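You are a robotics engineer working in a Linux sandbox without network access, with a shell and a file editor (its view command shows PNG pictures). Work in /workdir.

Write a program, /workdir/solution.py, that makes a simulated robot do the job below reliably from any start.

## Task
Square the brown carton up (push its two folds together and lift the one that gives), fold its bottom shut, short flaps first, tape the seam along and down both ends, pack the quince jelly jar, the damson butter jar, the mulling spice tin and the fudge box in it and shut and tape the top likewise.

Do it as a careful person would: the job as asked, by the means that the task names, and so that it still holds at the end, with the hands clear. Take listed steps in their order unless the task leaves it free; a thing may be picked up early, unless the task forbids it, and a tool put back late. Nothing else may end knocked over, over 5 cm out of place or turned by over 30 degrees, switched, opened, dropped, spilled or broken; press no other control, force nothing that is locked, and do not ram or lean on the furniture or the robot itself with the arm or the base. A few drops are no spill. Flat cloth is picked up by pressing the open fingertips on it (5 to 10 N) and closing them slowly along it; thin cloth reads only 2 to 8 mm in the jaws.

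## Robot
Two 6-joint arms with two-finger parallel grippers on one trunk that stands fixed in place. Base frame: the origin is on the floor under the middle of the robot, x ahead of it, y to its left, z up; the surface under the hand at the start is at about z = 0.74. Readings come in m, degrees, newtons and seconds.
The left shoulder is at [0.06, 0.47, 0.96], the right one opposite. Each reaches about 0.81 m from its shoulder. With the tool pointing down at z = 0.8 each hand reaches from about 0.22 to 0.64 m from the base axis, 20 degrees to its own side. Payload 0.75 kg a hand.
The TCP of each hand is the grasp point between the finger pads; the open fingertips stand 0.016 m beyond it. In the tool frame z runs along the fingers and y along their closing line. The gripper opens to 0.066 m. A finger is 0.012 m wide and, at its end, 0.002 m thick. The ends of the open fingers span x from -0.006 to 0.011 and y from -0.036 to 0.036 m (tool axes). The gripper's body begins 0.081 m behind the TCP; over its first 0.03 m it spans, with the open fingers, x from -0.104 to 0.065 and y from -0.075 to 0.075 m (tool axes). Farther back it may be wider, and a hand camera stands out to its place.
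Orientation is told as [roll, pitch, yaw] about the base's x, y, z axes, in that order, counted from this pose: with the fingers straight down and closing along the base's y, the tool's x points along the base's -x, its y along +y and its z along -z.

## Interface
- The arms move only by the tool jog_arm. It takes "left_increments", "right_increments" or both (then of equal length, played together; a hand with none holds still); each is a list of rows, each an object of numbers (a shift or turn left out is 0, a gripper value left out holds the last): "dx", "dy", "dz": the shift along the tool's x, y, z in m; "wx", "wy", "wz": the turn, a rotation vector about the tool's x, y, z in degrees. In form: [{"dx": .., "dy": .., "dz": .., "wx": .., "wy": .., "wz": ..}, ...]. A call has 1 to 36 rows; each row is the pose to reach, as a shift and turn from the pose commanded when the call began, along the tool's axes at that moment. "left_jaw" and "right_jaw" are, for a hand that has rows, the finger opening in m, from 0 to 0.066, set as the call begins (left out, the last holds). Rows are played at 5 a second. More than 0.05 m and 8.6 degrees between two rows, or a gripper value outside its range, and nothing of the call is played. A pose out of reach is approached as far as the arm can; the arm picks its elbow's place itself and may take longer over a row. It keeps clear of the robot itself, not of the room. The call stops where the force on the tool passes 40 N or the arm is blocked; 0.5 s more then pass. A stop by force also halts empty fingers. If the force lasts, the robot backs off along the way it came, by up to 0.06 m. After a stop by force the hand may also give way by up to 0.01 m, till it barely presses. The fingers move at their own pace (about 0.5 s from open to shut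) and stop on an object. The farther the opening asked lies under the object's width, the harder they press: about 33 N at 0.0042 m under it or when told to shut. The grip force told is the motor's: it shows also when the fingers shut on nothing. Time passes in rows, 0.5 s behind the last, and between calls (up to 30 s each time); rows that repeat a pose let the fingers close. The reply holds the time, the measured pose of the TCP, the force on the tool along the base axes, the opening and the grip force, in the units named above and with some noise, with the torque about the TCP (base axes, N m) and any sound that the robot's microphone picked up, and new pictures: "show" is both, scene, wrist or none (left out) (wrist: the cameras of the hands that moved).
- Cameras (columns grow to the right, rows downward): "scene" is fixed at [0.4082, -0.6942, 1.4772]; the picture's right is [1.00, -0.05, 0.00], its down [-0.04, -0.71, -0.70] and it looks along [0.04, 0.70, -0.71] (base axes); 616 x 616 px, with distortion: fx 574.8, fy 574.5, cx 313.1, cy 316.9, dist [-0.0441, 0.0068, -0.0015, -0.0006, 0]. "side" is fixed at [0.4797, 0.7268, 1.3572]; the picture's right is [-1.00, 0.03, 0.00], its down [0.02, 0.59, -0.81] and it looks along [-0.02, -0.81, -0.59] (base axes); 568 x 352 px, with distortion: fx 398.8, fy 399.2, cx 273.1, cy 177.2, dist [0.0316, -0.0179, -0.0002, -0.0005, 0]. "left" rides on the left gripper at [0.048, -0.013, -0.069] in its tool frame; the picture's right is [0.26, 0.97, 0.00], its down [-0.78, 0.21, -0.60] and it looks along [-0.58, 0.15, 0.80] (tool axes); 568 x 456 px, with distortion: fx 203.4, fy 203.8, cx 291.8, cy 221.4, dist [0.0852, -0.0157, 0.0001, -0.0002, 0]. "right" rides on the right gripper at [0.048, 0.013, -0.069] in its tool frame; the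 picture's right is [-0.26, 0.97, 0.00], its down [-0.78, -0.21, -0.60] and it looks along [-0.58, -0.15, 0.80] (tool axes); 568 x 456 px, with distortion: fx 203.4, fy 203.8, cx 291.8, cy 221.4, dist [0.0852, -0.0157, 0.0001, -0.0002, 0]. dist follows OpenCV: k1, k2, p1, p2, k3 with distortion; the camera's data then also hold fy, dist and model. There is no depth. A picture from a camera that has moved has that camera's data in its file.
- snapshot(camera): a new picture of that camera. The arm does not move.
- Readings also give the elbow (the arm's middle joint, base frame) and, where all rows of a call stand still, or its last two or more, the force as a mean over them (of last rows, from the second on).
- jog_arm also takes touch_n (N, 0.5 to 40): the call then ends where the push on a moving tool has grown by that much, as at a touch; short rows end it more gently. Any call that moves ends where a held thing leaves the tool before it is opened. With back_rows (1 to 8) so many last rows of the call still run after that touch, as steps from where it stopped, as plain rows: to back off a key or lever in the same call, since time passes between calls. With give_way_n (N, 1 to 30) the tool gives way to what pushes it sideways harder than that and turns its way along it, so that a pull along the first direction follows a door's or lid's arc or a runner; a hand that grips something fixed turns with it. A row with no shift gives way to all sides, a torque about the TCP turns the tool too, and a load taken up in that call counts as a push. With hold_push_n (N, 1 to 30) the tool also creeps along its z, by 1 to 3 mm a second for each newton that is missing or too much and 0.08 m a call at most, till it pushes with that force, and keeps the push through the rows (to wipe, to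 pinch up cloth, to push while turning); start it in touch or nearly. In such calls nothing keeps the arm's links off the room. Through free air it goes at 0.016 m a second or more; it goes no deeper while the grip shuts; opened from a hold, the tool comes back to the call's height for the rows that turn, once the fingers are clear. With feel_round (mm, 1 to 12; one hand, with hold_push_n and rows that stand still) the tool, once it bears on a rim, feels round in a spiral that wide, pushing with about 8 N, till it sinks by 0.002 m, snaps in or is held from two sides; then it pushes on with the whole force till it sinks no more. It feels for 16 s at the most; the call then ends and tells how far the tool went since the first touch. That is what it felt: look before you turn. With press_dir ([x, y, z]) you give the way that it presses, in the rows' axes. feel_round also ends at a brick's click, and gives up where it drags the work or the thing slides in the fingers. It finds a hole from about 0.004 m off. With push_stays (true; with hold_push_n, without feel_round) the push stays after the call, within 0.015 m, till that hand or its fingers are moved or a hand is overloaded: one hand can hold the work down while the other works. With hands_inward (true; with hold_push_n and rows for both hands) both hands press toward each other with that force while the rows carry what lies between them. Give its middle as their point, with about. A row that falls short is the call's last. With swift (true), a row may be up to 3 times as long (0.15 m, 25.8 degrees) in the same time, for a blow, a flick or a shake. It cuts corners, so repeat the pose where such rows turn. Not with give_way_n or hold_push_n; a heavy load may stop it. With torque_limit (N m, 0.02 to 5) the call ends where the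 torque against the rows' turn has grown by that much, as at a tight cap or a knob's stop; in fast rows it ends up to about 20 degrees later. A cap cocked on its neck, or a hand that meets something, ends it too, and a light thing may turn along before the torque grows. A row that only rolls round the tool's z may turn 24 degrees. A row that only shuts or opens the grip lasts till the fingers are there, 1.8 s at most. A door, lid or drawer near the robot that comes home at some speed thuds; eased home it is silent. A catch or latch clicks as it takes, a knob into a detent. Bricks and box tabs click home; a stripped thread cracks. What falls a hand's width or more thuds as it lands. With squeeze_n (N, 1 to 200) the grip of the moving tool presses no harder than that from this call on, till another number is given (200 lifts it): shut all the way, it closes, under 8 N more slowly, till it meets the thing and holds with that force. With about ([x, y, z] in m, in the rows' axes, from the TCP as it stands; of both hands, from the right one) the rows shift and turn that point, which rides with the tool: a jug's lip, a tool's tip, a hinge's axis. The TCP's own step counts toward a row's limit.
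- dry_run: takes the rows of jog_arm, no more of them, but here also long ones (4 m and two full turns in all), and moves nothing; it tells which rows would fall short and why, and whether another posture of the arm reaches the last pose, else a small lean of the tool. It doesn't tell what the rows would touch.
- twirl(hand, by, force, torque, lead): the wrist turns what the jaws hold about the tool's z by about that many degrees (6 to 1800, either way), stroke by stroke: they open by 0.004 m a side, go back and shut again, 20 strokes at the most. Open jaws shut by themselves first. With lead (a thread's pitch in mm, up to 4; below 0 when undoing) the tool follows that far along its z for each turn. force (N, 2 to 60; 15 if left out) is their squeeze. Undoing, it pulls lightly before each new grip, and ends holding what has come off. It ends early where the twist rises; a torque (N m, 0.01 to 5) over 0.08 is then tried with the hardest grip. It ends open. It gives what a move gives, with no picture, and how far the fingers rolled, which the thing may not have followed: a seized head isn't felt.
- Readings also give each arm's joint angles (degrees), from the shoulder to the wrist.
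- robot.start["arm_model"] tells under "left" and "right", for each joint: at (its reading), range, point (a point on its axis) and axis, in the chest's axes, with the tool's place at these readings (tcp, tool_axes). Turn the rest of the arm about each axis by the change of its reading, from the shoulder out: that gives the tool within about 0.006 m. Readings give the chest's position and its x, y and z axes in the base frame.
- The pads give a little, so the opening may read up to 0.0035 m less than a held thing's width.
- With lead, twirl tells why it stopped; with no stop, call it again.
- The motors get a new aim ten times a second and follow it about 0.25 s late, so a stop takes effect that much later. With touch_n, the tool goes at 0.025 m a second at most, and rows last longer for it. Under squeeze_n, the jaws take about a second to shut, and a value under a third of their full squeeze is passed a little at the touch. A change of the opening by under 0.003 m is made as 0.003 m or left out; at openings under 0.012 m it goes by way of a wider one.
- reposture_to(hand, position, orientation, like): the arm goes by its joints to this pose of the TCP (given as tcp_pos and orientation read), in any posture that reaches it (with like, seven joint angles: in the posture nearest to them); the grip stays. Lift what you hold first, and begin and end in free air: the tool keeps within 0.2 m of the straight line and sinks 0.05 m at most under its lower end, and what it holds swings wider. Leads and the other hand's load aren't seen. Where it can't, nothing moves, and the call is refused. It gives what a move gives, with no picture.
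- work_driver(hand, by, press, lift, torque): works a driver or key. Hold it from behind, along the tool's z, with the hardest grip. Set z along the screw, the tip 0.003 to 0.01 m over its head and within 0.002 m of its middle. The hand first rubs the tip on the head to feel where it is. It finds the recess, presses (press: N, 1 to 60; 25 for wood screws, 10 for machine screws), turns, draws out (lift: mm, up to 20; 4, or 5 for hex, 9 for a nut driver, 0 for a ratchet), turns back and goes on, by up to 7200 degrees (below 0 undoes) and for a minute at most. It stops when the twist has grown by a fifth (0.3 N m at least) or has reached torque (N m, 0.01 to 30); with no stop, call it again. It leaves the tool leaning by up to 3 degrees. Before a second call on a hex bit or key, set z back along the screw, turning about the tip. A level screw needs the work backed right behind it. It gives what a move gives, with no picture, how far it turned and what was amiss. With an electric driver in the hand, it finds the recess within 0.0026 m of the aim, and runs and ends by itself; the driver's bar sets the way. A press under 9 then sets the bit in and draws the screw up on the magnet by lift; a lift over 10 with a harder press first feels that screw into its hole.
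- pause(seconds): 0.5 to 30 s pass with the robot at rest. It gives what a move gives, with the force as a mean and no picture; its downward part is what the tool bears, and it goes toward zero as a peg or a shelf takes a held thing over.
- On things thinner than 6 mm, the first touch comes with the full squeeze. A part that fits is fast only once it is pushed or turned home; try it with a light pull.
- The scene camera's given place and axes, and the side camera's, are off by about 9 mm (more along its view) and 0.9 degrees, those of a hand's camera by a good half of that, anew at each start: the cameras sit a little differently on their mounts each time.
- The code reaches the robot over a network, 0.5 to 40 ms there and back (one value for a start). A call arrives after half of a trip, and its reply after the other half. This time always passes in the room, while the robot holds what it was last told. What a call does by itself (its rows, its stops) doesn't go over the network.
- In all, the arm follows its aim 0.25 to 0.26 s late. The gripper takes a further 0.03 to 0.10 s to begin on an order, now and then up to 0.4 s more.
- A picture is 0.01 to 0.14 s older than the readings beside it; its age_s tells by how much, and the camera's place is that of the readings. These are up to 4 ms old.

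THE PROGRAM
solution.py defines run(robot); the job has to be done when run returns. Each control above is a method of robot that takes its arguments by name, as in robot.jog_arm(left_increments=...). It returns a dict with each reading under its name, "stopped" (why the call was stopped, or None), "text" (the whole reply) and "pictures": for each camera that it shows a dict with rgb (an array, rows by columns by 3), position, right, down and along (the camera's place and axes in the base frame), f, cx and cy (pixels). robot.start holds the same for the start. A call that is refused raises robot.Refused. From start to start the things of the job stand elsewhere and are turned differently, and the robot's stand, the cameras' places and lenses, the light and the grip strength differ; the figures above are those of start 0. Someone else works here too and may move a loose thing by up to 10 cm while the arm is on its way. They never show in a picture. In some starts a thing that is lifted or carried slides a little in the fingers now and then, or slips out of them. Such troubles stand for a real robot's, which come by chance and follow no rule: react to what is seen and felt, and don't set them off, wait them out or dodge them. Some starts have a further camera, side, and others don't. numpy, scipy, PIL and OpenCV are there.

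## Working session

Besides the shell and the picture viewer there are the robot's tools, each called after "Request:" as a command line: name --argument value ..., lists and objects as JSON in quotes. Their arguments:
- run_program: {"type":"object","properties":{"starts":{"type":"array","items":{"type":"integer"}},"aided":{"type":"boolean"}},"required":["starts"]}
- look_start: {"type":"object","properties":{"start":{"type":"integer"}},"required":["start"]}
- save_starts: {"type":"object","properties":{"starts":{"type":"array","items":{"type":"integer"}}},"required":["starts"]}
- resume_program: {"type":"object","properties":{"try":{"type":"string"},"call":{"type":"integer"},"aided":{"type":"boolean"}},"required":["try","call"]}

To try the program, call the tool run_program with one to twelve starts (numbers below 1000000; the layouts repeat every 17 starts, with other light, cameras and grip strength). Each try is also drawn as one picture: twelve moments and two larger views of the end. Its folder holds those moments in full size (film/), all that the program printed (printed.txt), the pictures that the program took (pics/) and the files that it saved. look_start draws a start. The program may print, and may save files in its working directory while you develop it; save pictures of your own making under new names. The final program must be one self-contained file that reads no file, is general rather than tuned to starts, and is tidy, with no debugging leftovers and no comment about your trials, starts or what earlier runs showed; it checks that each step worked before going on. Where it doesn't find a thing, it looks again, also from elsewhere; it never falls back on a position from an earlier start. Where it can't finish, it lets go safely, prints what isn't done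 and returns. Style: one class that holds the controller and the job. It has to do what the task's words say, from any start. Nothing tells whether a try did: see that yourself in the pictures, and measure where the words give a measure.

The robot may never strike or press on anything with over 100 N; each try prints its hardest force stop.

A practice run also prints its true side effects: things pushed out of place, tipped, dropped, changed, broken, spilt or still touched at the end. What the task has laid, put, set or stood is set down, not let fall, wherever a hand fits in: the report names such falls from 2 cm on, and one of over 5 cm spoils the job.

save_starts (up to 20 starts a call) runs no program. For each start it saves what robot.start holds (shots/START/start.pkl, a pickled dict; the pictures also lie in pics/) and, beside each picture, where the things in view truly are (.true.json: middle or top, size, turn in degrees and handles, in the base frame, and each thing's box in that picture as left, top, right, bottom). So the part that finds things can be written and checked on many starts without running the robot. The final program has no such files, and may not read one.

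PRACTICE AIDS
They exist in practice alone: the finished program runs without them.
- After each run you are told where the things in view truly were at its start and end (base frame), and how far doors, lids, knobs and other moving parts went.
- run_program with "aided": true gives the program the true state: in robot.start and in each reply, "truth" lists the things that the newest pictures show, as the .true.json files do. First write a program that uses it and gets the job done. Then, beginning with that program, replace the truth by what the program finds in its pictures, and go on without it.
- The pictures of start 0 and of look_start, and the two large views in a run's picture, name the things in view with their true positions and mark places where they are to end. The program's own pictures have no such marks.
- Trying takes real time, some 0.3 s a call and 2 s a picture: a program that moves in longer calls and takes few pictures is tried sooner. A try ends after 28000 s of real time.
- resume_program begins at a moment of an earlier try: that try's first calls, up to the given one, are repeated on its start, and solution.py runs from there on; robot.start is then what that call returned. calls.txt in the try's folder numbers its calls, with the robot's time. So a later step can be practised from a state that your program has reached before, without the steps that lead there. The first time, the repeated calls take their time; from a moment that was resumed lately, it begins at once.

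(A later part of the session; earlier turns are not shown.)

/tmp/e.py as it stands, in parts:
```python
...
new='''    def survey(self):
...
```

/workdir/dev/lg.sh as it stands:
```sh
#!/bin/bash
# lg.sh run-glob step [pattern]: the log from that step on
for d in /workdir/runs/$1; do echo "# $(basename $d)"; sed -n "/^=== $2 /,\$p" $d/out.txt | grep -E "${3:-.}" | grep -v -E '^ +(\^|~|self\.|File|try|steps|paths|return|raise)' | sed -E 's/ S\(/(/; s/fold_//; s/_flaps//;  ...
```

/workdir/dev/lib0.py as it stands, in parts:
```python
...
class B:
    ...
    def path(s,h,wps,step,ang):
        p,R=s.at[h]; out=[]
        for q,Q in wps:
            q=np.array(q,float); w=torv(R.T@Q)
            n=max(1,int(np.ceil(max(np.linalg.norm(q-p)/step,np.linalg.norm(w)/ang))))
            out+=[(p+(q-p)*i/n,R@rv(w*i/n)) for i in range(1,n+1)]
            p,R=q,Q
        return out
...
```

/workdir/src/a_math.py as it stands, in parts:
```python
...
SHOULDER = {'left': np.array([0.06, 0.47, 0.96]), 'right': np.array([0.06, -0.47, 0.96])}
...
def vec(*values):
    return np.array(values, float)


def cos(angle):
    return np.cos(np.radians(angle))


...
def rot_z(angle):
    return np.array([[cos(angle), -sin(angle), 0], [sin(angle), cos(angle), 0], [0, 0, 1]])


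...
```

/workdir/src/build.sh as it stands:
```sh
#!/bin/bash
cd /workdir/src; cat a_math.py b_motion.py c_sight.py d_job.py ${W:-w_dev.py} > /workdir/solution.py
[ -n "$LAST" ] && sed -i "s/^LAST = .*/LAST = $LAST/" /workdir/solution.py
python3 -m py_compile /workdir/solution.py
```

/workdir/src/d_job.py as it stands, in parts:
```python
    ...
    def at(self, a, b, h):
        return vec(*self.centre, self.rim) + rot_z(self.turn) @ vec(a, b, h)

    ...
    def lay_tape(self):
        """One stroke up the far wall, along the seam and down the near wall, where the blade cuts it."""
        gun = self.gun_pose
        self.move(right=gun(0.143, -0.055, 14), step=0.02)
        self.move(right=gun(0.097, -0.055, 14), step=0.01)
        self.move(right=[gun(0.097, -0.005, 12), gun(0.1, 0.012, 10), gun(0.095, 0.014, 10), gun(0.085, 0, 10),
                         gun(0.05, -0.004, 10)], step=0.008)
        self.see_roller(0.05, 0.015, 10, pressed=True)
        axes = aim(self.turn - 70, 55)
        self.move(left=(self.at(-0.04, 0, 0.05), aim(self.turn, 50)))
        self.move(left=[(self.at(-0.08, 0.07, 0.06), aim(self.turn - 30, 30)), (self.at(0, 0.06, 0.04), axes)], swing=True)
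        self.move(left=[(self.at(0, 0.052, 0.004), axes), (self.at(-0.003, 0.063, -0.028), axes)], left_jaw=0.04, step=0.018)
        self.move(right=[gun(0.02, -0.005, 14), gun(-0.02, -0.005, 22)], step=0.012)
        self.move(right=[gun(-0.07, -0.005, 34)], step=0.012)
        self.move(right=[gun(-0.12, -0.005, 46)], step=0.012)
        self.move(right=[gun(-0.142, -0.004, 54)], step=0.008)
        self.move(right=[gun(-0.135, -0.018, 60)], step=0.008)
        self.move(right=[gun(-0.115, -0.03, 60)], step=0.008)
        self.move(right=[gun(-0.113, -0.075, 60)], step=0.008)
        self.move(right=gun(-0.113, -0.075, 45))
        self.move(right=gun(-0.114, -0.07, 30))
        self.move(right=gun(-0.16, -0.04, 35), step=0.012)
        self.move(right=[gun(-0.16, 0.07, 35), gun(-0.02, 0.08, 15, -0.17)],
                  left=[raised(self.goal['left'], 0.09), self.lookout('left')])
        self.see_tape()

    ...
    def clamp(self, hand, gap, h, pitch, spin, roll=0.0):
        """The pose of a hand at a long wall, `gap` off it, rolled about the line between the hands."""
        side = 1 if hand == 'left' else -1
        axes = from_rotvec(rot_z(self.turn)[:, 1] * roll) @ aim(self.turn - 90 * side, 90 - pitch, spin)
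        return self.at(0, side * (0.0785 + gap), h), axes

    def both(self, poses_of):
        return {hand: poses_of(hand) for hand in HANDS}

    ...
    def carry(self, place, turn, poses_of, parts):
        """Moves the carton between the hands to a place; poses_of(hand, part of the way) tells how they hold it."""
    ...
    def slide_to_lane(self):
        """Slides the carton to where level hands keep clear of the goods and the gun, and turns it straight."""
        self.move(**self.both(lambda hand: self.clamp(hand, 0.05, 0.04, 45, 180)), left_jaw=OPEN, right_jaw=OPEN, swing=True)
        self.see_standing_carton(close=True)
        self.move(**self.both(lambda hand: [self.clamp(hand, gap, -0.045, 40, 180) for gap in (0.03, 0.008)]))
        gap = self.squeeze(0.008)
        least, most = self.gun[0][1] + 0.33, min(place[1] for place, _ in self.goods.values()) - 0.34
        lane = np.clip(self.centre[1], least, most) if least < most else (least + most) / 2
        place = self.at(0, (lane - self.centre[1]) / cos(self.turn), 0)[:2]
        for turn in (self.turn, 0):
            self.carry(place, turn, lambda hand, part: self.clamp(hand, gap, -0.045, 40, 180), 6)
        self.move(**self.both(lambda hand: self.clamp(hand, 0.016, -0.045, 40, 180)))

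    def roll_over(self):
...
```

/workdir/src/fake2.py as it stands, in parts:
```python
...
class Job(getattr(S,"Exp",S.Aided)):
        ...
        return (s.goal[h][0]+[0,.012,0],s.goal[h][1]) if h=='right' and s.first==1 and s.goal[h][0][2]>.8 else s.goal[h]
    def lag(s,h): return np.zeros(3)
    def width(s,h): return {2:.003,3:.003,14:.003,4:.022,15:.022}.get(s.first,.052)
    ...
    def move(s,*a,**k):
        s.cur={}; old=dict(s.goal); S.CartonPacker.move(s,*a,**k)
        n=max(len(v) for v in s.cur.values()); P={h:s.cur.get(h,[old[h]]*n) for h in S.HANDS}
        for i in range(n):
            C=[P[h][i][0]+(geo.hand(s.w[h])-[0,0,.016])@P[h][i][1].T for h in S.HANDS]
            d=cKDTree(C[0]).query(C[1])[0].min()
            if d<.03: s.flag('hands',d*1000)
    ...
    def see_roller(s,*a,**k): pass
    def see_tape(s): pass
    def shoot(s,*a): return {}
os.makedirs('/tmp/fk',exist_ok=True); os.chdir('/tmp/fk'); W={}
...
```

```bash
cd /workdir; for r in 033_start1 034_start1; do echo "# $r"; grep -n "" runs/$r/out.txt | grep -B22 -A3 snap | cut -c1-200 | sed -E 's/  +/ /g'; done | head -70
```

```text
# 033_start1
37: r p=[ 0.475 -0.189 1.129] e=[ 1 1 -4] er=[-0.6 0.4 0.1] F=[16 3 3] w=0.0218 g=33 q=[ 21 1 93 49 49 -62]
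38: > heard: rip
39: > stops so far: 1, the hardest at 40 N
40: > roller [64 2 15] on box [64 2 15] lean 1 side 6 want [60 0 8] 0
41:[99] lift t=151.6 W=92 C[0.359, -0.204, 0.866] yaw -27.0 tilt 90 bb=89 bt=0 bw=90 fb=90 lb=90 lt=-0 lw=90 rb=90 rw=90 G[0.487, -0.198, 1.074] yaw 56.0 tilt 96 
42: l p=[ 0.348 -0.111 0.98 ] e=[ 0 1 -6] er=[ 0.4 0.4 -0.1] F=[ 1 0 -8] w=0.0658 g=0 q=[ 74 40 58 -44 53 65]
43: > heard: rip
44: > stops so far: 1, the hardest at 40 N
45: > roller [65 2 16] on box [65 2 16] lean 1 side 6 want [60 0 8] 0
46:[101] aside t=155.4 W=110 C[0.359, -0.204, 0.866] yaw -27.0 tilt 90 bb=89 bt=0 bw=90 fb=90 lb=90 lt=-0 lw=90 rb=90 rw=90 G[0.486, -0.198, 1.074] yaw 56.0 tilt 96 
47: l p=[ 0.434 -0.041 0.985] e=[-2 1 0] er=[ 0.4 -0.3 -0.2] F=[-17 15 -2] w=0.0658 g=0 q=[ 42 38 63 54 56 -79]
48: > stops so far: 1, the hardest at 40 N
49:[102] press t=157.1 W=119 C[0.358, -0.205, 0.866] yaw -27.0 tilt 90 bb=89 bt=-0 bw=90 fb=90 lb=90 lt=-0 lw=90 rb=90 rw=90 G[0.486, -0.198, 1.074] yaw 56.0 tilt 96 
50: l p=[ 0.423 -0.077 0.937] e=[ 2 -3 32] er=[-2.8 -0.4 0.7] F=[-10 12 15] w=0.0197 g=0 q=[ 45 44 64 62 48 -86]
51: > stops so far: 1, the hardest at 40 N
52: > roller [64 1 16] on box [64 3 16] lean 1 side 6 want [60 0 8] 0
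53:[105] along t=160.5 W=137 C[0.358, -0.205, 0.866] yaw -27.0 tilt 90 bb=89 bt=-0 bw=90 fb=90 lb=90 lt=-0 lw=90 rb=90 rw=90 G[0.382, -0.143, 1.081] yaw -4.0 tilt 96 
54: r p=[ 0.358 -0.129 1.128] e=[ 1 1 -9] er=[-0.8 1. 0.1] F=[12 9 3] w=0.0218 g=33 q=[ 46 -14 110 17 28 -36]
55: > stops so far: 1, the hardest at 40 N
56: > roller [-16 4 16] on box [-16 5 16] lean 16 side 6 want [-20 0 8] 15
57:[108] along t=164.4 W=158 C[0.358, -0.205, 0.866] yaw -27.0 tilt 90 bb=89 bt=-0 bw=90 fb=89 lb=90 lt=-0 lw=90 rb=90 rw=90 G[0.25, -0.076, 1.077] yaw -14.0 tilt 96 
58: r p=[ 0.213 -0.058 1.104] e=[-1 -1 -9] er=[-0.1 1.1 -0. ] F=[ 2 -13 -8] w=0.0218 g=33 q=[ 86 -11 116 -69 43 42]
59: > heard: snap
60: > stops so far: 1, the hardest at 40 N
61: > roller [-104 3 21] on box [-104 4 21] lean 39 side 6 want [-100 0 8] 40
# 034_start1
54: > roller [23 6 15] on box [24 4 15] lean 9 side 2 want [20 0 -4] 8
55:[99] along t=160.4 W=119 C[0.358, -0.203, 0.866] yaw -27.0 tilt 90 bb=90 bt=0 bw=90 fb=90 lb=90 lt=-0 lw=90 rb=90 rw=90 G[0.387, -0.131, 1.081] yaw -17.0 tilt 92 
56: r p=[ 0.363 -0.113 1.127] e=[1 0 3] er=[-0.3 -1. 0.7] F=[10 8 8] w=0.0218 g=33 q=[ 48 -10 104 9 32 -30]
57: > heard: rip
58: > stops so far: 1, the hardest at 40 N
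59: > roller [-14 8 15] on box [-13 6 15] lean 17 side 2 want [-20 0 -5] 16
60:[101] along t=162.7 W=129 C[0.358, -0.203, 0.866] yaw -27.0 tilt 90 bb=90 bt=0 bw=90 fb=90 lb=90 lt=-0 lw=90 rb=90 rw=90 G[0.32, -0.098, 1.08] yaw -19.0 tilt 92 
61: r p=[ 0.289 -0.079 1.117] e=[-1 -2 4] er=[ 0.2 -0.3 0.2] F=[2 2 3] w=0.0218 g=34 q=[ 67 -12 110 -34 31 9]
62: > heard: rip, rip
63: > stops so far: 1, the hardest at 40 N
64: > roller [-61 7 16] on box [-60 5 16] lean 28 side 2 want [-60 0 -8] 28
65:[103] along t=164.8 W=139 C[0.358, -0.203, 0.866] yaw -27.0 tilt 90 bb=90 bt=0 bw=90 fb=90 lb=90 lt=-0 lw=90 rb=90 rw=90 G[0.259, -0.065, 1.07] yaw -19.0 tilt 91 
66: r p=[ 0.221 -0.044 1.096] e=[ 1 -1 2] er=[-0.9 -1.8 0.9] F=[ 2 -3 4] w=0.0218 g=33 q=[ 85 -7 111 -63 43 33]
67: > heard: rip
68: > stops so far: 1, the hardest at 40 N
69: > roller [-98 6 14] on box [-96 4 14] lean 41 side 1 want [-100 0 -12] 40
70:[105] edge t=167.8 W=152 C[0.358, -0.203, 0.866] yaw -27.0 tilt 90 bb=90 bt=0 bw=90 fb=90 lb=90 lt=-0 lw=90 rb=90 rw=90 G[0.234, -0.056, 1.036] yaw -21.0 tilt 91 
71: r p=[ 0.198 -0.034 1.064] e=[-9 3 -9] er=[0.9 2.5 0.1] F=[-5 17 -1] w=0.0221 g=33 q=[ 90 -3 114 -69 46 43]
72: > stops so far: 1, the hardest at 40 N
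73: > roller [-126 2 -21] on box [-125 1 -21] lean 40 side 1 want [-100 0 -25] 45
74:[107] down t=169.7 W=160 C[0.358, -0.203, 0.866] yaw -27.0 tilt 90 bb=90 bt=0 bw=90 fb=90 lb=90 lt=-0 lw=90 rb=90 rw=90 G[0.226, -0.056, 1.007] yaw -25.0 tilt 90 
75: r p=[ 0.191 -0.032 1.031] e=[-9 2 -6] er=[1.1 1.7 0.2] F=[-3 3 2] w=0.0221 g=33 q=[ 92 0 117 -78 46 53]
76: > heard: snap, rip, snap
77: > stops so far: 1, the hardest at 40 N
78: > roller [-123 -4 -45] on box [-122 -5 -45] lean 44 side 0 want [-100 0 -55] 48
79:[109] cut 38 t=171.1 W=167 C[0.358, -0.203, 0.866] yaw -27.0 tilt 90 bb=90 bt=0 bw=90 fb=90 lb=90 lt=-0 lw=90 rb=90 rw=90 G[0.243, -0.064, 1.01] yaw -28.0 tilt 89 
```

```bash
cd /workdir; grep -n "" runs/034_start1/out.txt | sed -n '30,54p;79,100p' | grep -v "stops so far" | cut -c1-150 | sed -E 's/  +/ /g; s/C\[.*rw=90//'; ls runs/034_start1/pics | tail -8 | tr '\n' ' '; ls -d runs/03* | tr '\n' ' '
```

```text
30:[89] edge t=147.9 W=68  G[0.513, -0.198, 1.072] yaw 
31: r p=[ 0.503 -0.186 1.13 ] e=[0 0 4] er=[ 0.3 -0.4 -0.2] F=[17 4 9] w=0.0218 g=33 q=[ 21 8 83 43 54 -56]
32: > heard: rip
34: > roller [86 5 14] on box [87 3 14] lean 0 side 2 want [85 0 0] 0
35:[91] along t=149.2 W=76  G[0.491, -0.187, 1.073] yaw
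36: r p=[ 0.481 -0.174 1.13 ] e=[1 0 7] er=[ 0.3 -0.6 -0.5] F=[15 4 10] w=0.0218 g=33 q=[ 24 4 87 42 51 -54]
37: > heard: rip
39: > roller [61 5 15] on box [62 3 15] lean 1 side 2 want [60 0 -3] 0
40:[93] lift t=150.8 W=83  G[0.491, -0.187, 1.073] yaw 
41: l p=[ 0.347 -0.114 0.979] e=[ 0 0 -7] er=[0.6 0.5 0.3] F=[ 1 0 -8] w=0.0658 g=0 q=[ 74 41 57 -44 53 64]
43:[94] aside t=154.5 W=96  G[0.491, -0.187, 1.073] yaw
44: l p=[ 0.433 -0.042 0.985] e=[-2 2 0] er=[ 0.4 -0.2 0. ] F=[-17 15 -2] w=0.0658 g=0 q=[ 42 38 63 54 55 -79]
46:[95] press t=156.4 W=102  G[0.49, -0.187, 1.073] yaw
47: l p=[ 0.422 -0.08 0.936] e=[ 3 -6 41] er=[-3.5 -0.2 1.2] F=[-6 7 20] w=0.0396 g=0 q=[ 45 44 64 63 47 -86]
49: > roller [60 4 15] on box [62 3 15] lean 1 side 2 want [60 0 -3] 0
50:[97] along t=158.4 W=110  G[0.439, -0.16, 1.078] yaw
51: r p=[ 0.422 -0.145 1.131] e=[ 0 -1 6] er=[ 0.3 -1.1 0.3] F=[12 6 9] w=0.0218 g=33 q=[ 34 -5 98 31 40 -49]
52: > heard: rip
54: > roller [23 6 15] on box [24 4 15] lean 9 side 2 want [20 0 -4] 8
79:[109] cut 38 t=171.1 W=167  G[0.243, -0.064, 1.01] y
80: r p=[ 0.212 -0.04 1.042] e=[ -5 0 -12] er=[-0.3 1.6 -0.2] F=[ -2 2 -14] w=0.0221 g=33 q=[ 86 -4 117 -68 39 47]
82: > roller [-128 -6 -51] on box [-127 -7 -51] lean 34 side -1 want [-110 0 -55] 38
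83:[111] cut 28 t=172.6 W=174  G[0.263, -0.073, 1.02] y
84: r p=[ 0.239 -0.052 1.06 ] e=[-7 2 -7] er=[ 0.9 1.8 -0.2] F=[-4 4 -8] w=0.0221 g=33 q=[ 77 -8 116 -54 30 37]
86: > roller [-134 -5 -46] on box [-133 -6 -46] lean 24 side -1 want [-110 0 -55] 28
87:[113] cut 18 t=174.2 W=182  G[0.283, -0.082, 1.025] 
88: r p=[ 0.266 -0.064 1.071] e=[-10 5 -2] er=[ 1.2 2.3 -0. ] F=[-7 3 -7] w=0.0221 g=33 q=[ 68 -10 115 -28 24 17]
90: > roller [-140 -1 -40] on box [-139 -3 -40] lean 13 side 0 want [-110 0 -55] 18
91:[115] off t=176.9 W=192  G[0.213, -0.046, 1.044] yaw
92: r p=[ 0.184 -0.026 1.082] e=[-2 -2 -8] er=[-0.4 1.2 -0.2] F=[ 1 -13 -8] w=0.0221 g=32 q=[ 88 -5 109 -55 44 40]
94: > roller [-184 -1 -21] on box [-183 -2 -21] lean 26 side 0 want [-170 0 -30] 30
95:[117] up t=179.5 W=200  G[0.222, -0.05, 1.131] yaw -
96: l p=[0.426 0.003 1.076] e=[ 0 0 -3] er=[ 0.2 0.1 -0.1] F=[-11 10 -10] w=0.0398 g=0 q=[ 42 34 46 33 77 -56]
97: r p=[ 0.192 -0.028 1.168] e=[ -3 1 -11] er=[-1.2 1.2 -0.1] F=[ 0 1 -12] w=0.0221 g=33 q=[ 87 -7 94 -43 54 21]
99:[121] clear t=182.5 W=211  G[0.35, -0.283, 1.169] ya
100: r p=[ 0.332 -0.263 1.222] e=[ 2 1 -7] er=[-1.1 0.8 0.2] F=[9 5 5] w=0.0218 g=33 q=[ 21 -27 100 31 65 -49]
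146_side.json 146_side.png 149_left.json 149_left.png 150_scene.json 150_scene.png 151_side.json 151_side.png runs/030_start1 runs/031_start1 runs/032_start1 runs/033_start1 runs/034_start1 runs/035_start0 runs/035_start10 runs/035_start11 runs/035_start14 runs/035_start3 runs/035_start4 runs/036_start0 runs/036_start11 runs/036_start3 runs/036_start7 runs/037_start12 runs/037_start13 runs/037_start15 runs/037_start16 runs/037_start2 runs/037_start5 runs/037_start6 runs/037_start7 runs/037_start8 runs/037_start9 runs/038_start0 runs/038_start11 runs/038_start13 runs/038_start16 runs/038_start2 runs/038_start7 runs/039_start11 runs/039_start13 runs/039_start16 runs/039_start2 
```

```bash
cd /workdir/runs/034_start1/pics; ls *.png | tr '\n' ' '; python3 - <<'E'
from PIL import Image
import glob
fs=sorted(glob.glob('*.png'))
a=Image.open('151_side.png'); b=Image.open('150_scene.png'); print(a.size,b.size)
M=Image.new('RGB',(1400,700)); M.paste(a.resize((700,int(700*a.height/a.width))),(0,0)); M.paste(b.resize((700,int(700*b.height/b.width))),(700,0)); M.save('/tmp/m.png')
E
grep -n "edge" -A8 ../solution.py | tail -40 | cut -c1-170
```

```text
101_scene.png 104_scene.png 106_scene.png 108_scene.png 110_scene.png 112_scene.png 114_scene.png 116_scene.png 118_scene.png 122_scene.png 124_scene.png 126_scene.png 128_scene.png 130_scene.png 132_scene.png 134_scene.png 136_scene.png 138_scene.png 140_scene.png 142_scene.png 144_scene.png 145_left.png 146_side.png 149_left.png 150_scene.png 151_side.png (568, 352) (616, 616)
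13:    b.go(right=[G(.10,.012,0),G(.095,.014,0),G(.085,.0,0)],step=.005,tag='edge'); T.see()
14-    b.go(right=[G(.06,-.003,0)],step=.008,tag='along'); T.see()
15-    RL=aim(A-70,55)
16-    b.go(left=[tip(X.P(-.04,0,.06),R)],tag='lift')
17-    b.go(left=[tip(X.P(-.12,.10,.10),aim(A-30,30)),tip(X.P(-.0,.09,.06),RL)],joint=True,tag='aside')
18-    b.go(left=tip(X.P(-.0,.055,-.03),RL),left_jaw=.04,step=.015,tag='press'); T.see()
19-    for a,h,l in ((.02,-.004,8),(-.02,-.005,16),(-.06,-.008,28),(-.10,-.012,40)): b.go(right=G(a,h,l),step=.01,tag='along'); T.see()
20:    b.go(right=[G(-.115,-.01,42),G(-.112,-.02,45),G(-.10,-.025,45)],step=.005,tag='edge'); T.see()
21-    b.go(right=G(-.10,-.055,48),step=.006,tag='down'); T.see()
22-    for l in (38,28,18): b.go(right=G(-.11,-.055,l),step=.008,tag=f'cut {l}'); T.see()
23-    b.go(right=G(-.17,-.03,30),step=.01,tag='off'); T.see()
24-    b.go(right=G(-.16,.06,30),left=tip(X.P(-.03,.13,.15),aim(A-70,40)),step=.02,tag='up'); b.snap('scene','left','side')
25-    b.go(right=G(.0,.1,10,-.15),joint=True,tag='clear')
26-    b.go(left=tip(X.P(-.18,.02,.05),aim(A,50)),joint=True,left_jaw=.066,tag='look'); b.snap('left','scene','side')
27-def run(robot):
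28-    b=B(robot,globals().get('PREV'))
```

View /tmp/m.png

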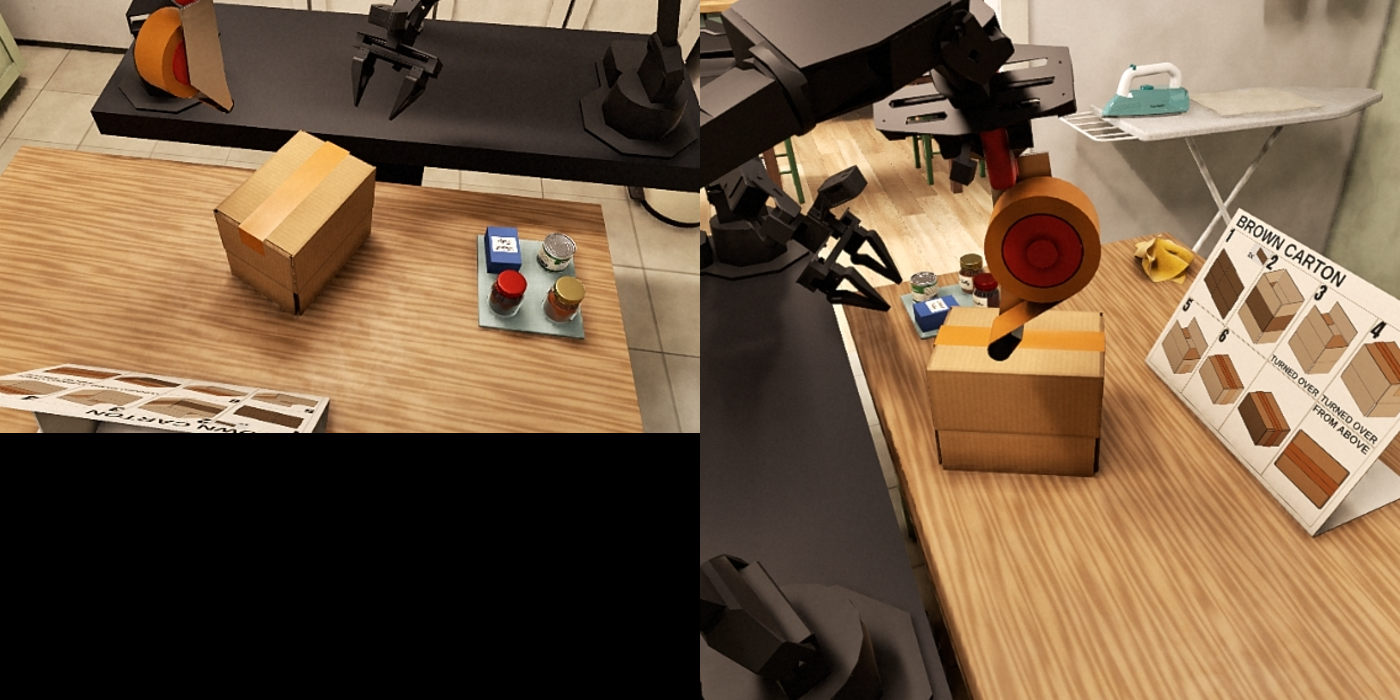

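```bash
cd /workdir/src; python3 - <<'E'
s=open('d_job.py').read()
a=s.index("        self.move(right=[gun(0.02, -0.005, 14)"); b=s.index("        self.move(right=gun(-0.16, -0.04, 35)")
s=s[:a]+'''        self.move(right=gun(-0.02, -0.008, 10), step=0.012)
        self.move(right=gun(-0.1, -0.008, 12), step=0.012)
        press = self.lag('right')[2]
        for a in np.arange(-0.108, -0.16, -0.006):
            self.move(right=gun(a, -0.008, 14))
            if self.lag('right')[2] < press - 0.008:
                break
        self.move(right=gun(a + 0.018, -0.01, 25), step=0.006)
        self.move(right=gun(a + 0.028, -0.012, 45), step=0.006)
        self.move(right=gun(a + 0.032, -0.02, 66), step=0.006)
        self.move(right=gun(a + 0.032, -0.04, 66), step=0.006)
        self.move(right=gun(a + 0.032, -0.06, 66), step=0.006)
        self.move(right=gun(a + 0.032, -0.06, 50))
        self.move(right=gun(a + 0.03, -0.06, 35))
'''+s[b:]
s=s.replace('''        lane = np.clip(self.centre[1], least, most) if least < most else (least + most) / 2
        place = self.at(0, (lane - self.centre[1]) / cos(self.turn), 0)[:2]
        for turn in (self.turn, 0):
            self.carry(place, turn, lambda hand, part: self.clamp(hand, gap, -0.045, 40, 180), 6)
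''','''        lane = np.clip(self.centre[1], least, most) if least < most else (least + most) / 2
        way = (lane - self.centre[1]) / cos(self.turn)
        for share, turn, pitch in ((0.6, self.turn, 40), (0.4, 0, 25)):
            self.carry(self.at(0, share * way, 0)[:2], turn,
                       lambda hand, part: self.clamp(hand, gap, -0.045, 40 + (pitch - 40) * part, 180), 6)
''').replace("self.clamp(hand, 0.016, -0.045, 40, 180)","self.clamp(hand, 0.014, -0.045, 25, 180)")
open('d_job.py','w').write(s)
f=open('fake2.py').read()
f=f.replace("    def see_tape(s): pass","    def see_tape(s):\n        if s.first==5: s.centre=s.at(.035,0,0)[:2]")
f=f.replace("    def lag(s,h): return np.zeros(3)","    def lag(s,h): return np.array([0,0,-.01*(s.first in (5,16) and (S.rot_z(-s.turn)@(s.goal[h][0]-s.at(0,0,0)))[0]<-.16)])")
open('fake2.py','w').write(f)
E
LAST=12 bash build.sh; python3 fake2.py 2>&1 | grep -vE "^([0-46]|9|1.) [a-z_]+ [0-9]+ [lrh]" | cut -c1-220
```

```text
0 ok 350; 1 ok 329; 2 ok 360; 3 ok 351; 4 ok 343; 5 ok 344; 6 ok 329; 7 ok 336; 8 ok 352; 9 ok 348; 10 ok 350; 11 ok 321; 12 ok 354; 13 ok 353; 14 ok 343; 15 ok 329; 16 ok 354; 
5 lay_tape 660 left fast joint : 13 layouts, worst (1, -16)
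7 slide_to_lane 711 left limit q2 : 2:5 16:4
7 turn_over 694 right limit q6 : 0:5 2:5 6:5 8:5 15:5
```

```bash
cd /workdir/src; python3 - <<'E'
s=open('d_job.py').read()
s=s.replace('''        way = (lane - self.centre[1]) / cos(self.turn)
''','''        lane = max(lane, 0.2 - np.sqrt(0.575 ** 2 - (self.centre[0] - SHOULDER['left'][0]) ** 2))
        way = (lane - self.centre[1]) / cos(self.turn)
''')
open('d_job.py','w').write(s)
E
LAST=12 bash build.sh; python3 fake2.py 2>&1 | grep -vE "^([0-46]|9|1.) [a-z_]+ [0-9]+ [lrh]" | cut -c1-220
```

```text
0 ok 350; 1 ok 329; 2 ok 360; 3 ok 351; 4 ok 343; 5 ok 344; 6 ok 329; 7 ok 336; 8 ok 352; 9 ok 348; 10 ok 350; 11 ok 321; 12 ok 354; 13 ok 353; 14 ok 343; 15 ok 329; 16 ok 354; 
5 lay_tape 660 left fast joint : 13 layouts, worst (1, -16)
7 slide_to_lane 712 left limit q2 : 2:5 16:4
7 turn_over 694 right limit q6 : 0:5 2:5 6:5 8:5 15:5
```

Request:
resume_program --try "051_start16" --call 145 --aided true

```text
start 16: the program ran to its end; ended at 236 s after 54 calls; force stops 0; side effects: gift carton is still touched; gift carton back is still touched; picture: runs/052_start16/film.png
truly, at the start (base frame, m): brown carton middle [0.37, -0.19, 0.742], turned -90.0 degrees; quince jelly jar middle [0.45, 0.175, 0.784], turned -84.0 degrees; brown carton inside top [0.325, -0.19, 0.818], turned -90.0 degrees; damson butter jar middle [0.45, 0.085, 0.784], turned -84.0 degrees; mulling spice tin middle [0.35, 0.175, 0.773], turned -98.0 degrees; fudge box middle [0.35, 0.085, 0.766], turned -87.0 degrees; preserves board middle [0.4, 0.13, 0.744], turned -90.0 degrees; brown carton left bottom flap middle [0.285, -0.155, 0.748], turned to 0.0 degrees (shut 90.0, open 0.0); brown carton left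 wall middle [0.37, -0.155, 0.748], turned to 2.0 degrees (shut 90.0, open 0.0); brown carton front bottom flap middle [0.281, -0.19, 0.742], turned to 0.0 degrees (shut 90.0, open 0.0); brown carton left top flap middle [0.455, -0.155, 0.748], turned to 0.0 degrees (shut 90.0, open 0.0); brown carton back bottom flap middle [0.281, -0.34, 0.751], turned to 0.0 degrees (shut 90.0, open 0.0); brown carton back wall middle [0.37, -0.34, 0.751], turned to 178.0 degrees (shut 90.0, open 0.0); brown carton front top flap middle [0.459, -0.19, 0.742], turned to 0.0 degrees (shut 90.0, open 0.0); brown carton right bottom flap middle [0.285, -0.375, 0.744], turned to -0.0 degrees (shut 90.0, open 0.0); brown carton right wall middle [0.37, -0.375, 0.744], turned to 2.0 degrees (shut 90.0, open 0.0)
truly, at the end (base frame, m): brown carton middle [0.4, -0.188, 0.866], turned -20.0 degrees; quince jelly jar middle [0.45, 0.175, 0.784], turned -84.0 degrees; brown carton inside top [0.426, -0.116, 0.911], turned -20.0 degrees; damson butter jar middle [0.45, 0.085, 0.784], turned -84.0 degrees; mulling spice tin middle [0.35, 0.175, 0.773], turned -98.0 degrees; fudge box middle [0.35, 0.085, 0.766], turned -87.0 degrees; brown carton back wall middle [0.455, -0.045, 0.866], turned to 91.7 degrees (shut 90.0, open 0.0); brown carton back bottom flap middle [0.443, -0.081, 0.917], turned to 90.2 degrees (shut 90.0, open 0.0); brown carton front bottom flap middle [0.413, -0.152, 0.917], turned to 89.8 degrees (shut 90.0, open 0.0); brown carton front top flap middle [0.4, -0.188, 0.778], turned to 0.8 degrees (shut 90.0, open 0.0); brown carton back top flap middle [0.455, -0.046, 0.778], turned to 1.7 degrees (shut 90.0, open 0.0); brown carton right bottom flap middle [0.498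, -0.14, 0.913], turned to 89.9 degrees (shut 90.0, open 0.0); brown carton left bottom flap middle [0.358, -0.093, 0.913], turned to 89.9 degrees (shut 90.0, open 0.0); brown carton right wall middle [0.533, -0.154, 0.866], turned to 88.3 degrees (shut 90.0, open 0.0); brown carton left wall middle [0.322, -0.079, 0.866], turned to 88.3 degrees (shut 90.0, open 0.0); brown carton right top flap middle [0.533, -0.154, 0.782], turned to 0.0 degrees (shut 90.0, open 0.0)
truly, parts that move: brown carton left bottom flap turns from 90 (shut) to 0 (open) degrees: 0 at the start, 0 to 90 on the way, 89.9 at the end; brown carton left wall turns from 90 (shut) to 0 (open) degrees: 2 at the start, 2 to 88.4 on the way, 88.3 at the end; brown carton front bottom flap turns from 90 (shut) to 0 (open) degrees: 0 at the start, 0 to 89.8 on the way, 89.8 at the end; brown carton left top flap turns from 90 (shut) to 0 (open) degrees: 0 at the start, 0 to 0 on the way, -0 at the end; brown carton back bottom flap turns from 90 (shut) to 0 (open) degrees: 0 at the start, 0 to 90.3 on the way, 90.2 at the end; brown carton back wall turns from 90 (shut) to 0 (open) degrees: 178 at the start, 91.6 to 178 on the way, 91.7 at the end; brown carton front top flap turns from 90 (shut) to 0 (open) degrees: 0 at the start, 0 to 4.6 on the way, 0.8 at the end; brown carton right bottom flap turns from 90 (shut) to 0 (open) degrees: -0 at the start, -0 to 90 on the way, 89.9 at the end
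```

```bash
cd /workdir; W=200 dev/lg.sh "052*" 5 | sed -E 's/ t90 sk. F.. L.. N.. R..//' | grep -v put_gun; tail -3 runs/052*/out.txt
```

```text
# 052_start16
=== 5 lay the tape call=145 W=0
[146] lay_tape:636(425,-124,866) A-20 |r e=[0 1 8] F=[3 2 2] w=22 roller[143 3 -48] l14 s0
[147] lay_tape:637(425,-124,866) A-20 |r e=[11 -10 4] F=[24 6 -2] w=22 roller[136 -4 -49] l21 s0
[148] lay_tape:638(426,-122,866) A-20 |r e=[1 -2 20] F=[14 8 5] w=22 HEARD rip,rip roller[74 -4 15] l17 s-1
 gun_error [4. -27. -8.] [1. -6.]
[153] lay_tape:642(426,-122,866) A-20 |l e=[2 1 -5] F=[1 -1 -8] w=66 roller[73 -5 15] l17 s-1
[154] lay_tape:643(426,-122,866) A-20 |l e=[0 0 2] F=[2 -2 5] w=66 HEARD rip roller[73 -5 15] l17 s-1
[155] lay_tape:644(426,-122,866) A-20 |l e=[6 -6 32] F=[10 -10 18] w=40 roller[71 -4 15] l16 s-1
[156] lay_tape:645(426,-122,866) A-20 |r e=[1 -4 24] F=[11 6 10] w=22 HEARD rip roller[5 -1 15] l17 s0
[157] lay_tape:646(426,-122,866) A-20 |r e=[2 -3 23] F=[9 9 8] w=22 HEARD rip,rip roller[-74 0 15] l18 s0
[158] lay_tape:649(426,-122,866) A-20 |r e=[2 -3 22] F=[7 8 8] w=22 roller[-81 -1 15] l20 s0
[159] lay_tape:649(426,-122,866) A-20 |r e=[3 -4 22] F=[8 9 9] w=22 roller[-86 -1 15] l20 s0
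[160] lay_tape:649(426,-122,866) A-20 |r e=[2 -3 22] F=[8 10 10] w=22 roller[-91 0 15] l21 s0
[161] lay_tape:649(426,-122,866) A-20 |r e=[3 -3 22] F=[8 10 9] w=22 HEARD rip roller[-99 0 15] l20 s0
[162] lay_tape:649(426,-122,866) A-20 |r e=[2 -3 22] F=[8 9 10] w=22 roller[-102 -1 15] l21 s0
[163] lay_tape:649(426,-122,866) A-20 |r e=[3 -3 22] F=[7 8 6] w=22 roller[-108 -1 15] l21 s0
[164] lay_tape:649(426,-122,866) A-20 |r e=[0 -4 15] F=[3 2 0] w=22 roller[-136 -5 5] l15 s0
[165] lay_tape:649(426,-122,866) A-20 |r e=[0 -4 15] F=[3 3 0] w=22 roller[-144 -4 5] l15 s0
[166] lay_tape:652(426,-122,866) A-20 |r e=[1 -1 0] F=[2 0 1] w=22 roller[-124 -7 -9] l26 s-2
[167] lay_tape:653(426,-122,866) A-20 |r e=[0 1 0] F=[1 2 2] w=22 roller[-124 1 -13] l42 s0
[168] lay_tape:654(426,-122,866) A-20 |r e=[-1 0 2] F=[2 -11 -3] w=22 roller[-125 6 -26] l60 s2
[169] lay_tape:655(426,-122,866) A-20 |r e=[-2 0 2] F=[0 2 2] w=22 roller[-125 6 -44] l61 s2
[170] lay_tape:656(426,-122,866) A-20 |r e=[-2 0 1] F=[0 3 1] w=22 roller[-127 7 -66] l60 s2
[171] lay_tape:657(426,-122,866) A-20 |r e=[0 0 5] F=[-2 14 -8] w=22 roller[-125 -1 -59] l45 s0
[172] lay_tape:658(426,-122,866) A-20 |r e=[-5 4 5] F=[-4 2 -9] w=22 roller[-138 -2 -60] l30 s-1
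[173] lay_tape:659(426,-122,866) A-20 |r e=[1 0 -1] F=[0 -14 -7] w=22 roller[-170 -7 -44] l30 s-2
[174] lay_tape:660(426,-122,866) A-20 |l e=[1 1 0] F=[2 0 -6] w=40 |r e=[0 1 -1] F=[-8 -2 -14] w=22 HEARD snap roller[-38 -182 76] l9 s-3
=== 6 put the gun back call=178 W=281
 gun [0.456, -0.607, 0.769] -10.0 0
=== 7 turn it over call=185 W=361
[187] turn_over:694(426,-122,866) A-20 |r e=[-1 0 0] F=[-4 -4 -6] w=66
 see(426,-122,866) A-20 
[192] slide_to_lane:703(426,-122,866) A-20 |l e=[-1 1 1] F=[-21 13 -3] w=66 |r e=[1 -1 1] F=[2 -2 5] w=66
 see(426,-122,866) A-20 
[197] slide_to_lane:705(426,-122,866) A-20 |l e=[1 -1 1] F=[-16 14 2] w=66 |r e=[0 0 1] F=[-8 -5 4] w=66
[198] squeeze:678(427,-119,866) A-20 |l e=[7 2 1] F=[-19 18 1] w=66 |r e=[1 -2 0] F=[-11 -9 3] w=66
[199] squeeze:678(428,-116,866) A-20 |l e=[13 8 -1] F=[-17 23 1] w=66 |r e=[2 -5 -1] F=[-13 -14 2] w=66
[199] slide_to_lane:712(428,-116,866) A-20 |l e=[13 8 -1] F=[-17 23 1] w=66 |r e=[2 -5 -1] F=[-13 -14 2] w=66
=== FAILED ) * part, 180), 6)
 planned = {hand: self.commands(hand, path) for hand, path in paths.items()}
 following = self.reach(hand, pose, joints)
RuntimeError: a place is out of the left arm's reach
    raise RuntimeError(f'a place is out of the {hand} arm\'s reach')
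RuntimeError: a place is out of the left arm's reach
```

```bash
cd /workdir; cat > dev/tv.py <<'E'
import sys,glob,os
from PIL import Image
d=sorted(glob.glob(f'/workdir/runs/{sys.argv[1]}*'))[0]; n=int(sys.argv[2]) if len(sys.argv)>2 else -1
fs=sorted(glob.glob(d+'/pics/*.png'),key=lambda f:int(os.path.basename(f).split('_')[0]))
def pick(c): return [f for f in fs if c in os.path.basename(f)][n]
a=Image.open(pick('side')).crop((190,60,390,260)).resize((450,450),Image.LANCZOS)
b=Image.open(pick('scene')).crop((200,180,480,460)).resize((450,450),Image.LANCZOS)
M=Image.new('RGB',(900,450)); M.paste(a,(0,0)); M.paste(b,(450,0)); M.save('/tmp/m.png')
E
python3 dev/tv.py 052 -1
```

```text
(no output)
```

View /tmp/m.png

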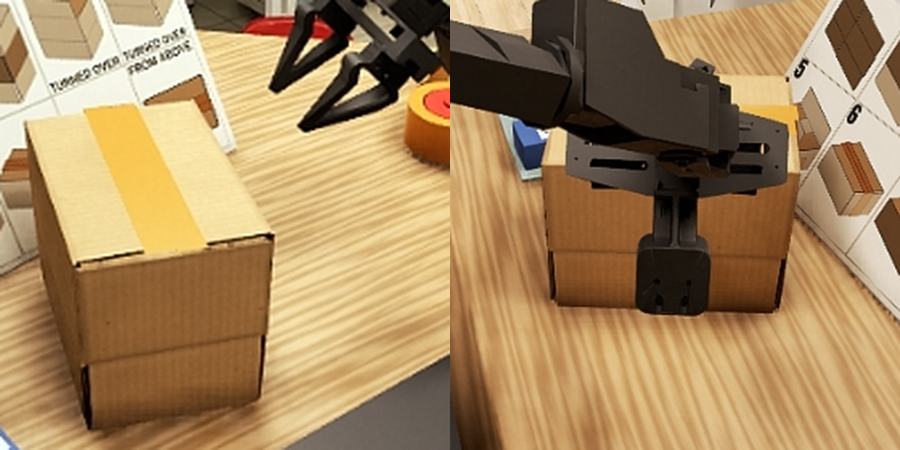

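```bash
cd /workdir/src; python3 - <<'E'
s=open('d_job.py').read()
a=s.index("        self.move(right=gun(a + 0.018, -0.01, 25)"); b=s.index("        self.move(right=gun(-0.16, -0.04, 35)")
s=s[:a]+'''        self.move(right=gun(-0.122, -0.009, 30), step=0.006)
        self.move(right=gun(-0.105, -0.008, 48), step=0.006)
        self.move(right=gun(-0.097, -0.012, 66), step=0.006)
        self.move(right=gun(-0.097, -0.03, 66), step=0.006)
        self.move(right=gun(-0.097, -0.048, 66), step=0.006)
        self.move(right=gun(-0.099, -0.048, 52))
        self.move(right=gun(-0.104, -0.048, 40))
'''+s[b:]
s=s.replace("            if self.lag('right')[2] < press - 0.008:","            if self.lag('right')[2] < press - 0.005:")
s=s.replace("np.arange(-0.108, -0.16, -0.006)","np.arange(-0.112, -0.16, -0.008)")
a=s.index("        lane = max(lane, 0.2 - np.sqrt"); b=s.index("        self.move(**self.both(lambda hand: self.clamp(hand, 0.014, -0.045, 25, 180)))")
s=s[:a]+'''        self.carry(self.centre, 0, lambda hand, part: self.clamp(hand, gap, -0.045, 40, 180), 5)
        lane = max(lane, 0.22 - np.sqrt(0.585 ** 2 - (self.centre[0] - SHOULDER['left'][0]) ** 2))
        self.carry(vec(self.centre[0], lane), 0, lambda hand, part: self.clamp(hand, gap, -0.045, 40 - 15 * part ** 2, 180), 8)
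'''+s[b:]
open('d_job.py','w').write(s)
f=open('fake2.py').read()
f=f.replace("s.centre=s.at(.035,0,0)[:2]","s.centre=s.at(float(os.environ.get('DA',.035)),0,0)[:2]")
open('fake2.py','w').write(f)
E
LAST=12 bash build.sh; python3 fake2.py 2>&1 | grep -vE "^([0-46]|9|1.) [a-z_]+ [0-9]+ [lrh]" | cut -c1-220;  DA=.075 python3 fake2.py 16 2>&1 | grep -vE "^([0-46]|9|1.) [a-z_]+ [0-9]+ [lrh]" | cut -c1-220
```

```text
0 ok 347; 1 ok 327; 2 ok 357; 3 ok 348; 4 ok 340; 5 ok 341; 6 ok 326; 7 ok 333; 8 ok 349; 9 ok 345; 10 ok 347; 11 ok 318; 12 ok 351; 13 ok 350; 14 ok 340; 15 ok 326; 16 ok 351; 
5 lay_tape 660 left fast joint : 13 layouts, worst (1, -16)
7 turn_over 694 right limit q6 : 0:5 2:5 6:5 8:5 15:5
16 ok 351; 
5 lay_tape 660 left fast joint : 16:-16
7 roll_over 721 left damson jar : 16:4
7 slide_to_lane 703 left fast joint : 16:-19
7 slide_to_lane 703 left stretched : 16:14
7 slide_to_lane 705 left limit q2 : 16:6
7 slide_to_lane 705 left stretched : 16:14
7 slide_to_lane 709 left limit q2 : 16:6
```

Request:
resume_program --try "051_start16" --call 145 --aided true

```text
start 16: the program ran to its end; ended at 242 s after 63 calls; force stops 1, the hardest at 40 N; side effects: gift carton is still touched; gift carton back is still touched; picture: runs/053_start16/film.png
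truly, at the start (base frame, m): brown carton middle [0.37, -0.19, 0.742], turned -90.0 degrees; quince jelly jar middle [0.45, 0.175, 0.784], turned -84.0 degrees; brown carton inside top [0.325, -0.19, 0.818], turned -90.0 degrees; damson butter jar middle [0.45, 0.085, 0.784], turned -84.0 degrees; mulling spice tin middle [0.35, 0.175, 0.773], turned -98.0 degrees; fudge box middle [0.35, 0.085, 0.766], turned -87.0 degrees; preserves board middle [0.4, 0.13, 0.744], turned -90.0 degrees; brown carton left bottom flap middle [0.285, -0.155, 0.748], turned to 0.0 degrees (shut 90.0, open 0.0); brown carton left wall middle [0.37, -0.155, 0.748], turned to 2.0 degrees (shut 90.0, open 0.0); brown carton front bottom flap middle [0.281, -0.19, 0.742], turned to 0.0 degrees (shut 90.0, open 0.0); brown carton left top flap middle [0.455, -0.155, 0.748], turned to 0.0 degrees (shut 90.0, open 0.0); brown carton back bottom flap middle [0.281, -0.34, 0.751], turned to 0.0 degrees (shut 90.0, open 0.0); brown carton back wall middle [0.37, -0.34, 0.751], turned to 178.0 degrees (shut 90.0, open 0.0); brown carton front top flap middle [0.459, -0.19, 0.742], turned to 0.0 degrees (shut 90.0, open 0.0); brown carton right bottom flap middle [0.285, -0.375, 0.744], turned to -0.0 degrees (shut 90.0, open 0.0); brown carton right wall middle [0.37, -0.375, 0.744], turned to 2.0 degrees (shut 90.0, open 0.0)
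truly, at the end (base frame, m): brown carton middle [0.441, -0.311, 0.866], turned -1.0 degrees; quince jelly jar middle [0.45, 0.175, 0.784], turned -84.0 degrees; brown carton inside top [0.443, -0.234, 0.911], turned -1.0 degrees; damson butter jar middle [0.45, 0.085, 0.784], turned -84.0 degrees; mulling spice tin middle [0.35, 0.175, 0.773], turned -98.0 degrees; fudge box middle [0.35, 0.085, 0.766], turned -87.0 degrees; brown carton back wall middle [0.448, -0.157, 0.866], turned to 91.7 degrees (shut 90.0, open 0.0); brown carton back bottom flap middle [0.448, -0.195, 0.917], turned to 90.2 degrees (shut 90.0, open 0.0); brown carton front bottom flap middle [0.442, -0.272, 0.917], turned to 89.9 degrees (shut 90.0, open 0.0); brown carton front top flap middle [0.441, -0.31, 0.778], turned to 1.4 degrees (shut 90.0, open 0.0); brown carton back top flap middle [0.448, -0.158, 0.778], turned to 0.8 degrees (shut 90.0, open 0.0); brown carton right bottom flap middle [0.519, -0.234, 0.913], turned to 89.9 degrees (shut 90.0, open 0.0); brown carton left bottom flap middle [0.371, -0.233, 0.913], turned to 89.9 degrees (shut 90.0, open 0.0); brown carton right wall middle [0.557, -0.236, 0.866], turned to 88.3 degrees (shut 90.0, open 0.0); brown carton left wall middle [0.333, -0.232, 0.866], turned to 88.3 degrees (shut 90.0, open 0.0); brown carton left top flap middle [0.333, -0.232, 0.782], turned to -0.0 degrees (shut 90.0, open 0.0)
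truly, parts that move: brown carton left bottom flap turns from 90 (shut) to 0 (open) degrees: 0 at the start, 0 to 90 on the way, 89.9 at the end; brown carton left wall turns from 90 (shut) to 0 (open) degrees: 2 at the start, 2 to 88.4 on the way, 88.3 at the end; brown carton front bottom flap turns from 90 (shut) to 0 (open) degrees: 0 at the start, 0 to 89.9 on the way, 89.9 at the end; brown carton left top flap turns from 90 (shut) to 0 (open) degrees: 0 at the start, 0 to 0 on the way, -0 at the end; brown carton back bottom flap turns from 90 (shut) to 0 (open) degrees: 0 at the start, 0 to 90.3 on the way, 90.2 at the end; brown carton back wall turns from 90 (shut) to 0 (open) degrees: 178 at the start, 91.6 to 178 on the way, 91.7 at the end; brown carton front top flap turns from 90 (shut) to 0 (open) degrees: 0 at the start, 0 to 4.5 on the way, 1.4 at the end; brown carton right bottom flap turns from 90 (shut) to 0 (open) degrees: -0 at the start, -0 to 90 on the way, 89.9 at the end
```

```bash
cd /workdir; W=200 dev/lg.sh "053*" 5 | sed -E 's/ t90 sk. F.. L.. N.. R..//' | grep -v put_gun | tail -n +11; python3 dev/tv.py 053 -3
```

```text
[157] lay_tape:646(426,-122,866) A-20 |r e=[2 -3 23] F=[9 9 9] w=22 HEARD rip,rip roller[-74 -1 15] l18 s0
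[158] lay_tape:649(426,-122,866) A-20 |r e=[1 -3 22] F=[7 10 9] w=22 roller[-85 -4 15] l21 s-1
[159] lay_tape:649(426,-122,866) A-20 |r e=[3 -3 22] F=[7 7 9] w=22 roller[-91 -3 15] l21 s-1
[160] lay_tape:649(426,-122,866) A-20 |r e=[2 -3 21] F=[6 7 7] w=22 HEARD rip roller[-100 -3 15] l21 s-1
[161] lay_tape:649(426,-122,866) A-20 |r e=[3 -3 22] F=[7 9 9] w=22 roller[-109 -3 15] l20 s-1
[162] lay_tape:649(426,-122,866) A-20 |r e=[0 -3 15] F=[3 3 -1] w=22 roller[-137 -4 4] l15 s0
[163] lay_tape:652(426,-122,866) A-20 |r e=[0 1 0] F=[0 1 1] w=22 roller[-126 -7 -11] l27 s-2
[164] lay_tape:653(426,-122,866) A-20 |r e=[-5 3 -2] F=[-2 -1 0] w=22 roller[-125 -1 -19] l41 s0
[165] lay_tape:654(426,-122,867) A-20 |r e=[-6 1 0] F=[-2 -4 0] w=22 HEARD rip roller[-131 6 -36] l54 s8
[166] lay_tape:655(426,-122,866) A-20 |r e=[-6 2 2] F=[-4 3 2] w=22 roller[-132 7 -52] l54 s8
[167] lay_tape:656(426,-122,866) A-20 |r e=[-7 2 2] F=[-4 4 2] w=22 roller[-132 7 -70] l54 s8
[168] lay_tape:657(426,-122,866) A-20 |r e=[-4 0 0] F=[-3 15 -9] w=22 HEARD snap roller[-133 -7 -64] l41 s3
[169] lay_tape:658(426,-122,866) A-20 |r e=[-4 1 3] F=[-3 3 -10] w=22 roller[-140 -21 -56] l30 s-2
[170] lay_tape:659(426,-122,866) A-20 |r e=[1 -2 1] F=[1 1 -12] w=21 roller[-170 -19 -41] l31 s-2
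[171] lay_tape:660(426,-122,866) A-20 |l e=[3 0 -2] F=[1 -1 -6] w=40 |r e=[1 0 -3] F=[-8 -1 -14] w=21 roller[-38 -206 77] l10 s-8
=== 6 put the gun back call=175 W=199
 gun [0.458, -0.607, 0.769] -10.0 0
=== 7 turn it over call=182 W=261
[184] turn_over:694(426,-122,866) A-20 |r e=[0 -1 1] F=[-7 -4 -6] w=66
 see(426,-122,866) A-20 
[189] slide_to_lane:703(426,-122,866) A-20 |l e=[1 0 2] F=[7 -4 4] w=66 |r e=[0 -2 -1] F=[-1 -2 4] w=66
 see(426,-122,866) A-20 
[194] slide_to_lane:705(426,-122,866) A-20 |l e=[1 1 1] F=[-17 14 3] w=66 |r e=[-1 -4 1] F=[-8 -6 2] w=66
[195] squeeze:678(426,-120,866) A-20 |l e=[3 2 2] F=[-20 17 2] w=66 |r e=[-1 -3 0] F=[-10 -7 3] w=66
[196] squeeze:678(427,-118,866) A-20 |l e=[10 7 -1] F=[-16 20 2] w=66 |r e=[1 -6 -2] F=[-12 -13 3] w=66
[197] slide_to_lane:709(431,-121,866) A0 |l e=[8 9 -9] F=[16 -6 -6] w=66 |r e=[4 -8 -1] F=[-12 -8 2] w=66
[198] slide_to_lane:711(432,-232,866) A1 t88 sk2 F90 L90 N90 R90 |l e=[9 8 1] F=[-12 21 5] w=66 |r e=[2 -4 -1] F=[-8 -5 4] w=66
[199] slide_to_lane:712(432,-233,866) A1 |l e=[0 1 -6] F=[14 -18 -8] w=66 |r e=[2 1 2] F=[-10 2 4] w=66
 see(432,-233,866) A1 
[204] roll_over:721(432,-233,866) A1 |l e=[-1 0 -1] F=[-12 13 6] w=40 |r e=[0 0 1] F=[-10 2 6] w=40
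[205] squeeze:678(432,-232,866) A1 |l e=[1 0 2] F=[-13 15 6] w=40 |r e=[1 -1 2] F=[-4 -1 4] w=40
[206] squeeze:678(434,-231,866) A1 |l e=[4 3 2] F=[-14 24 8] w=40 |r e=[4 -5 2] F=[5 -9 2] w=40
[207] squeeze:678(439,-232,866) A0 |l e=[10 7 2] F=[-16 30 8] w=40 |r e=[7 -11 2] F=[8 -16 1] w=40
[208] squeeze:678(444,-234,866) A-1 |l e=[0 0 0] F=[8 -6 -2] w=40 |r e=[0 0 0] F=[-1 -1 1] w=40 STOP stopped in row 1 (left hand): the force on the tool passed its limit at 40 
=== FAILED ~~~~~~~~~~~~~~^^
 gap = self.squeeze(0.024)
 right=(self.goal['right'][0] + 0.005 * across, self.goal['right'][1]))
RuntimeError: the left arm was blocked
```

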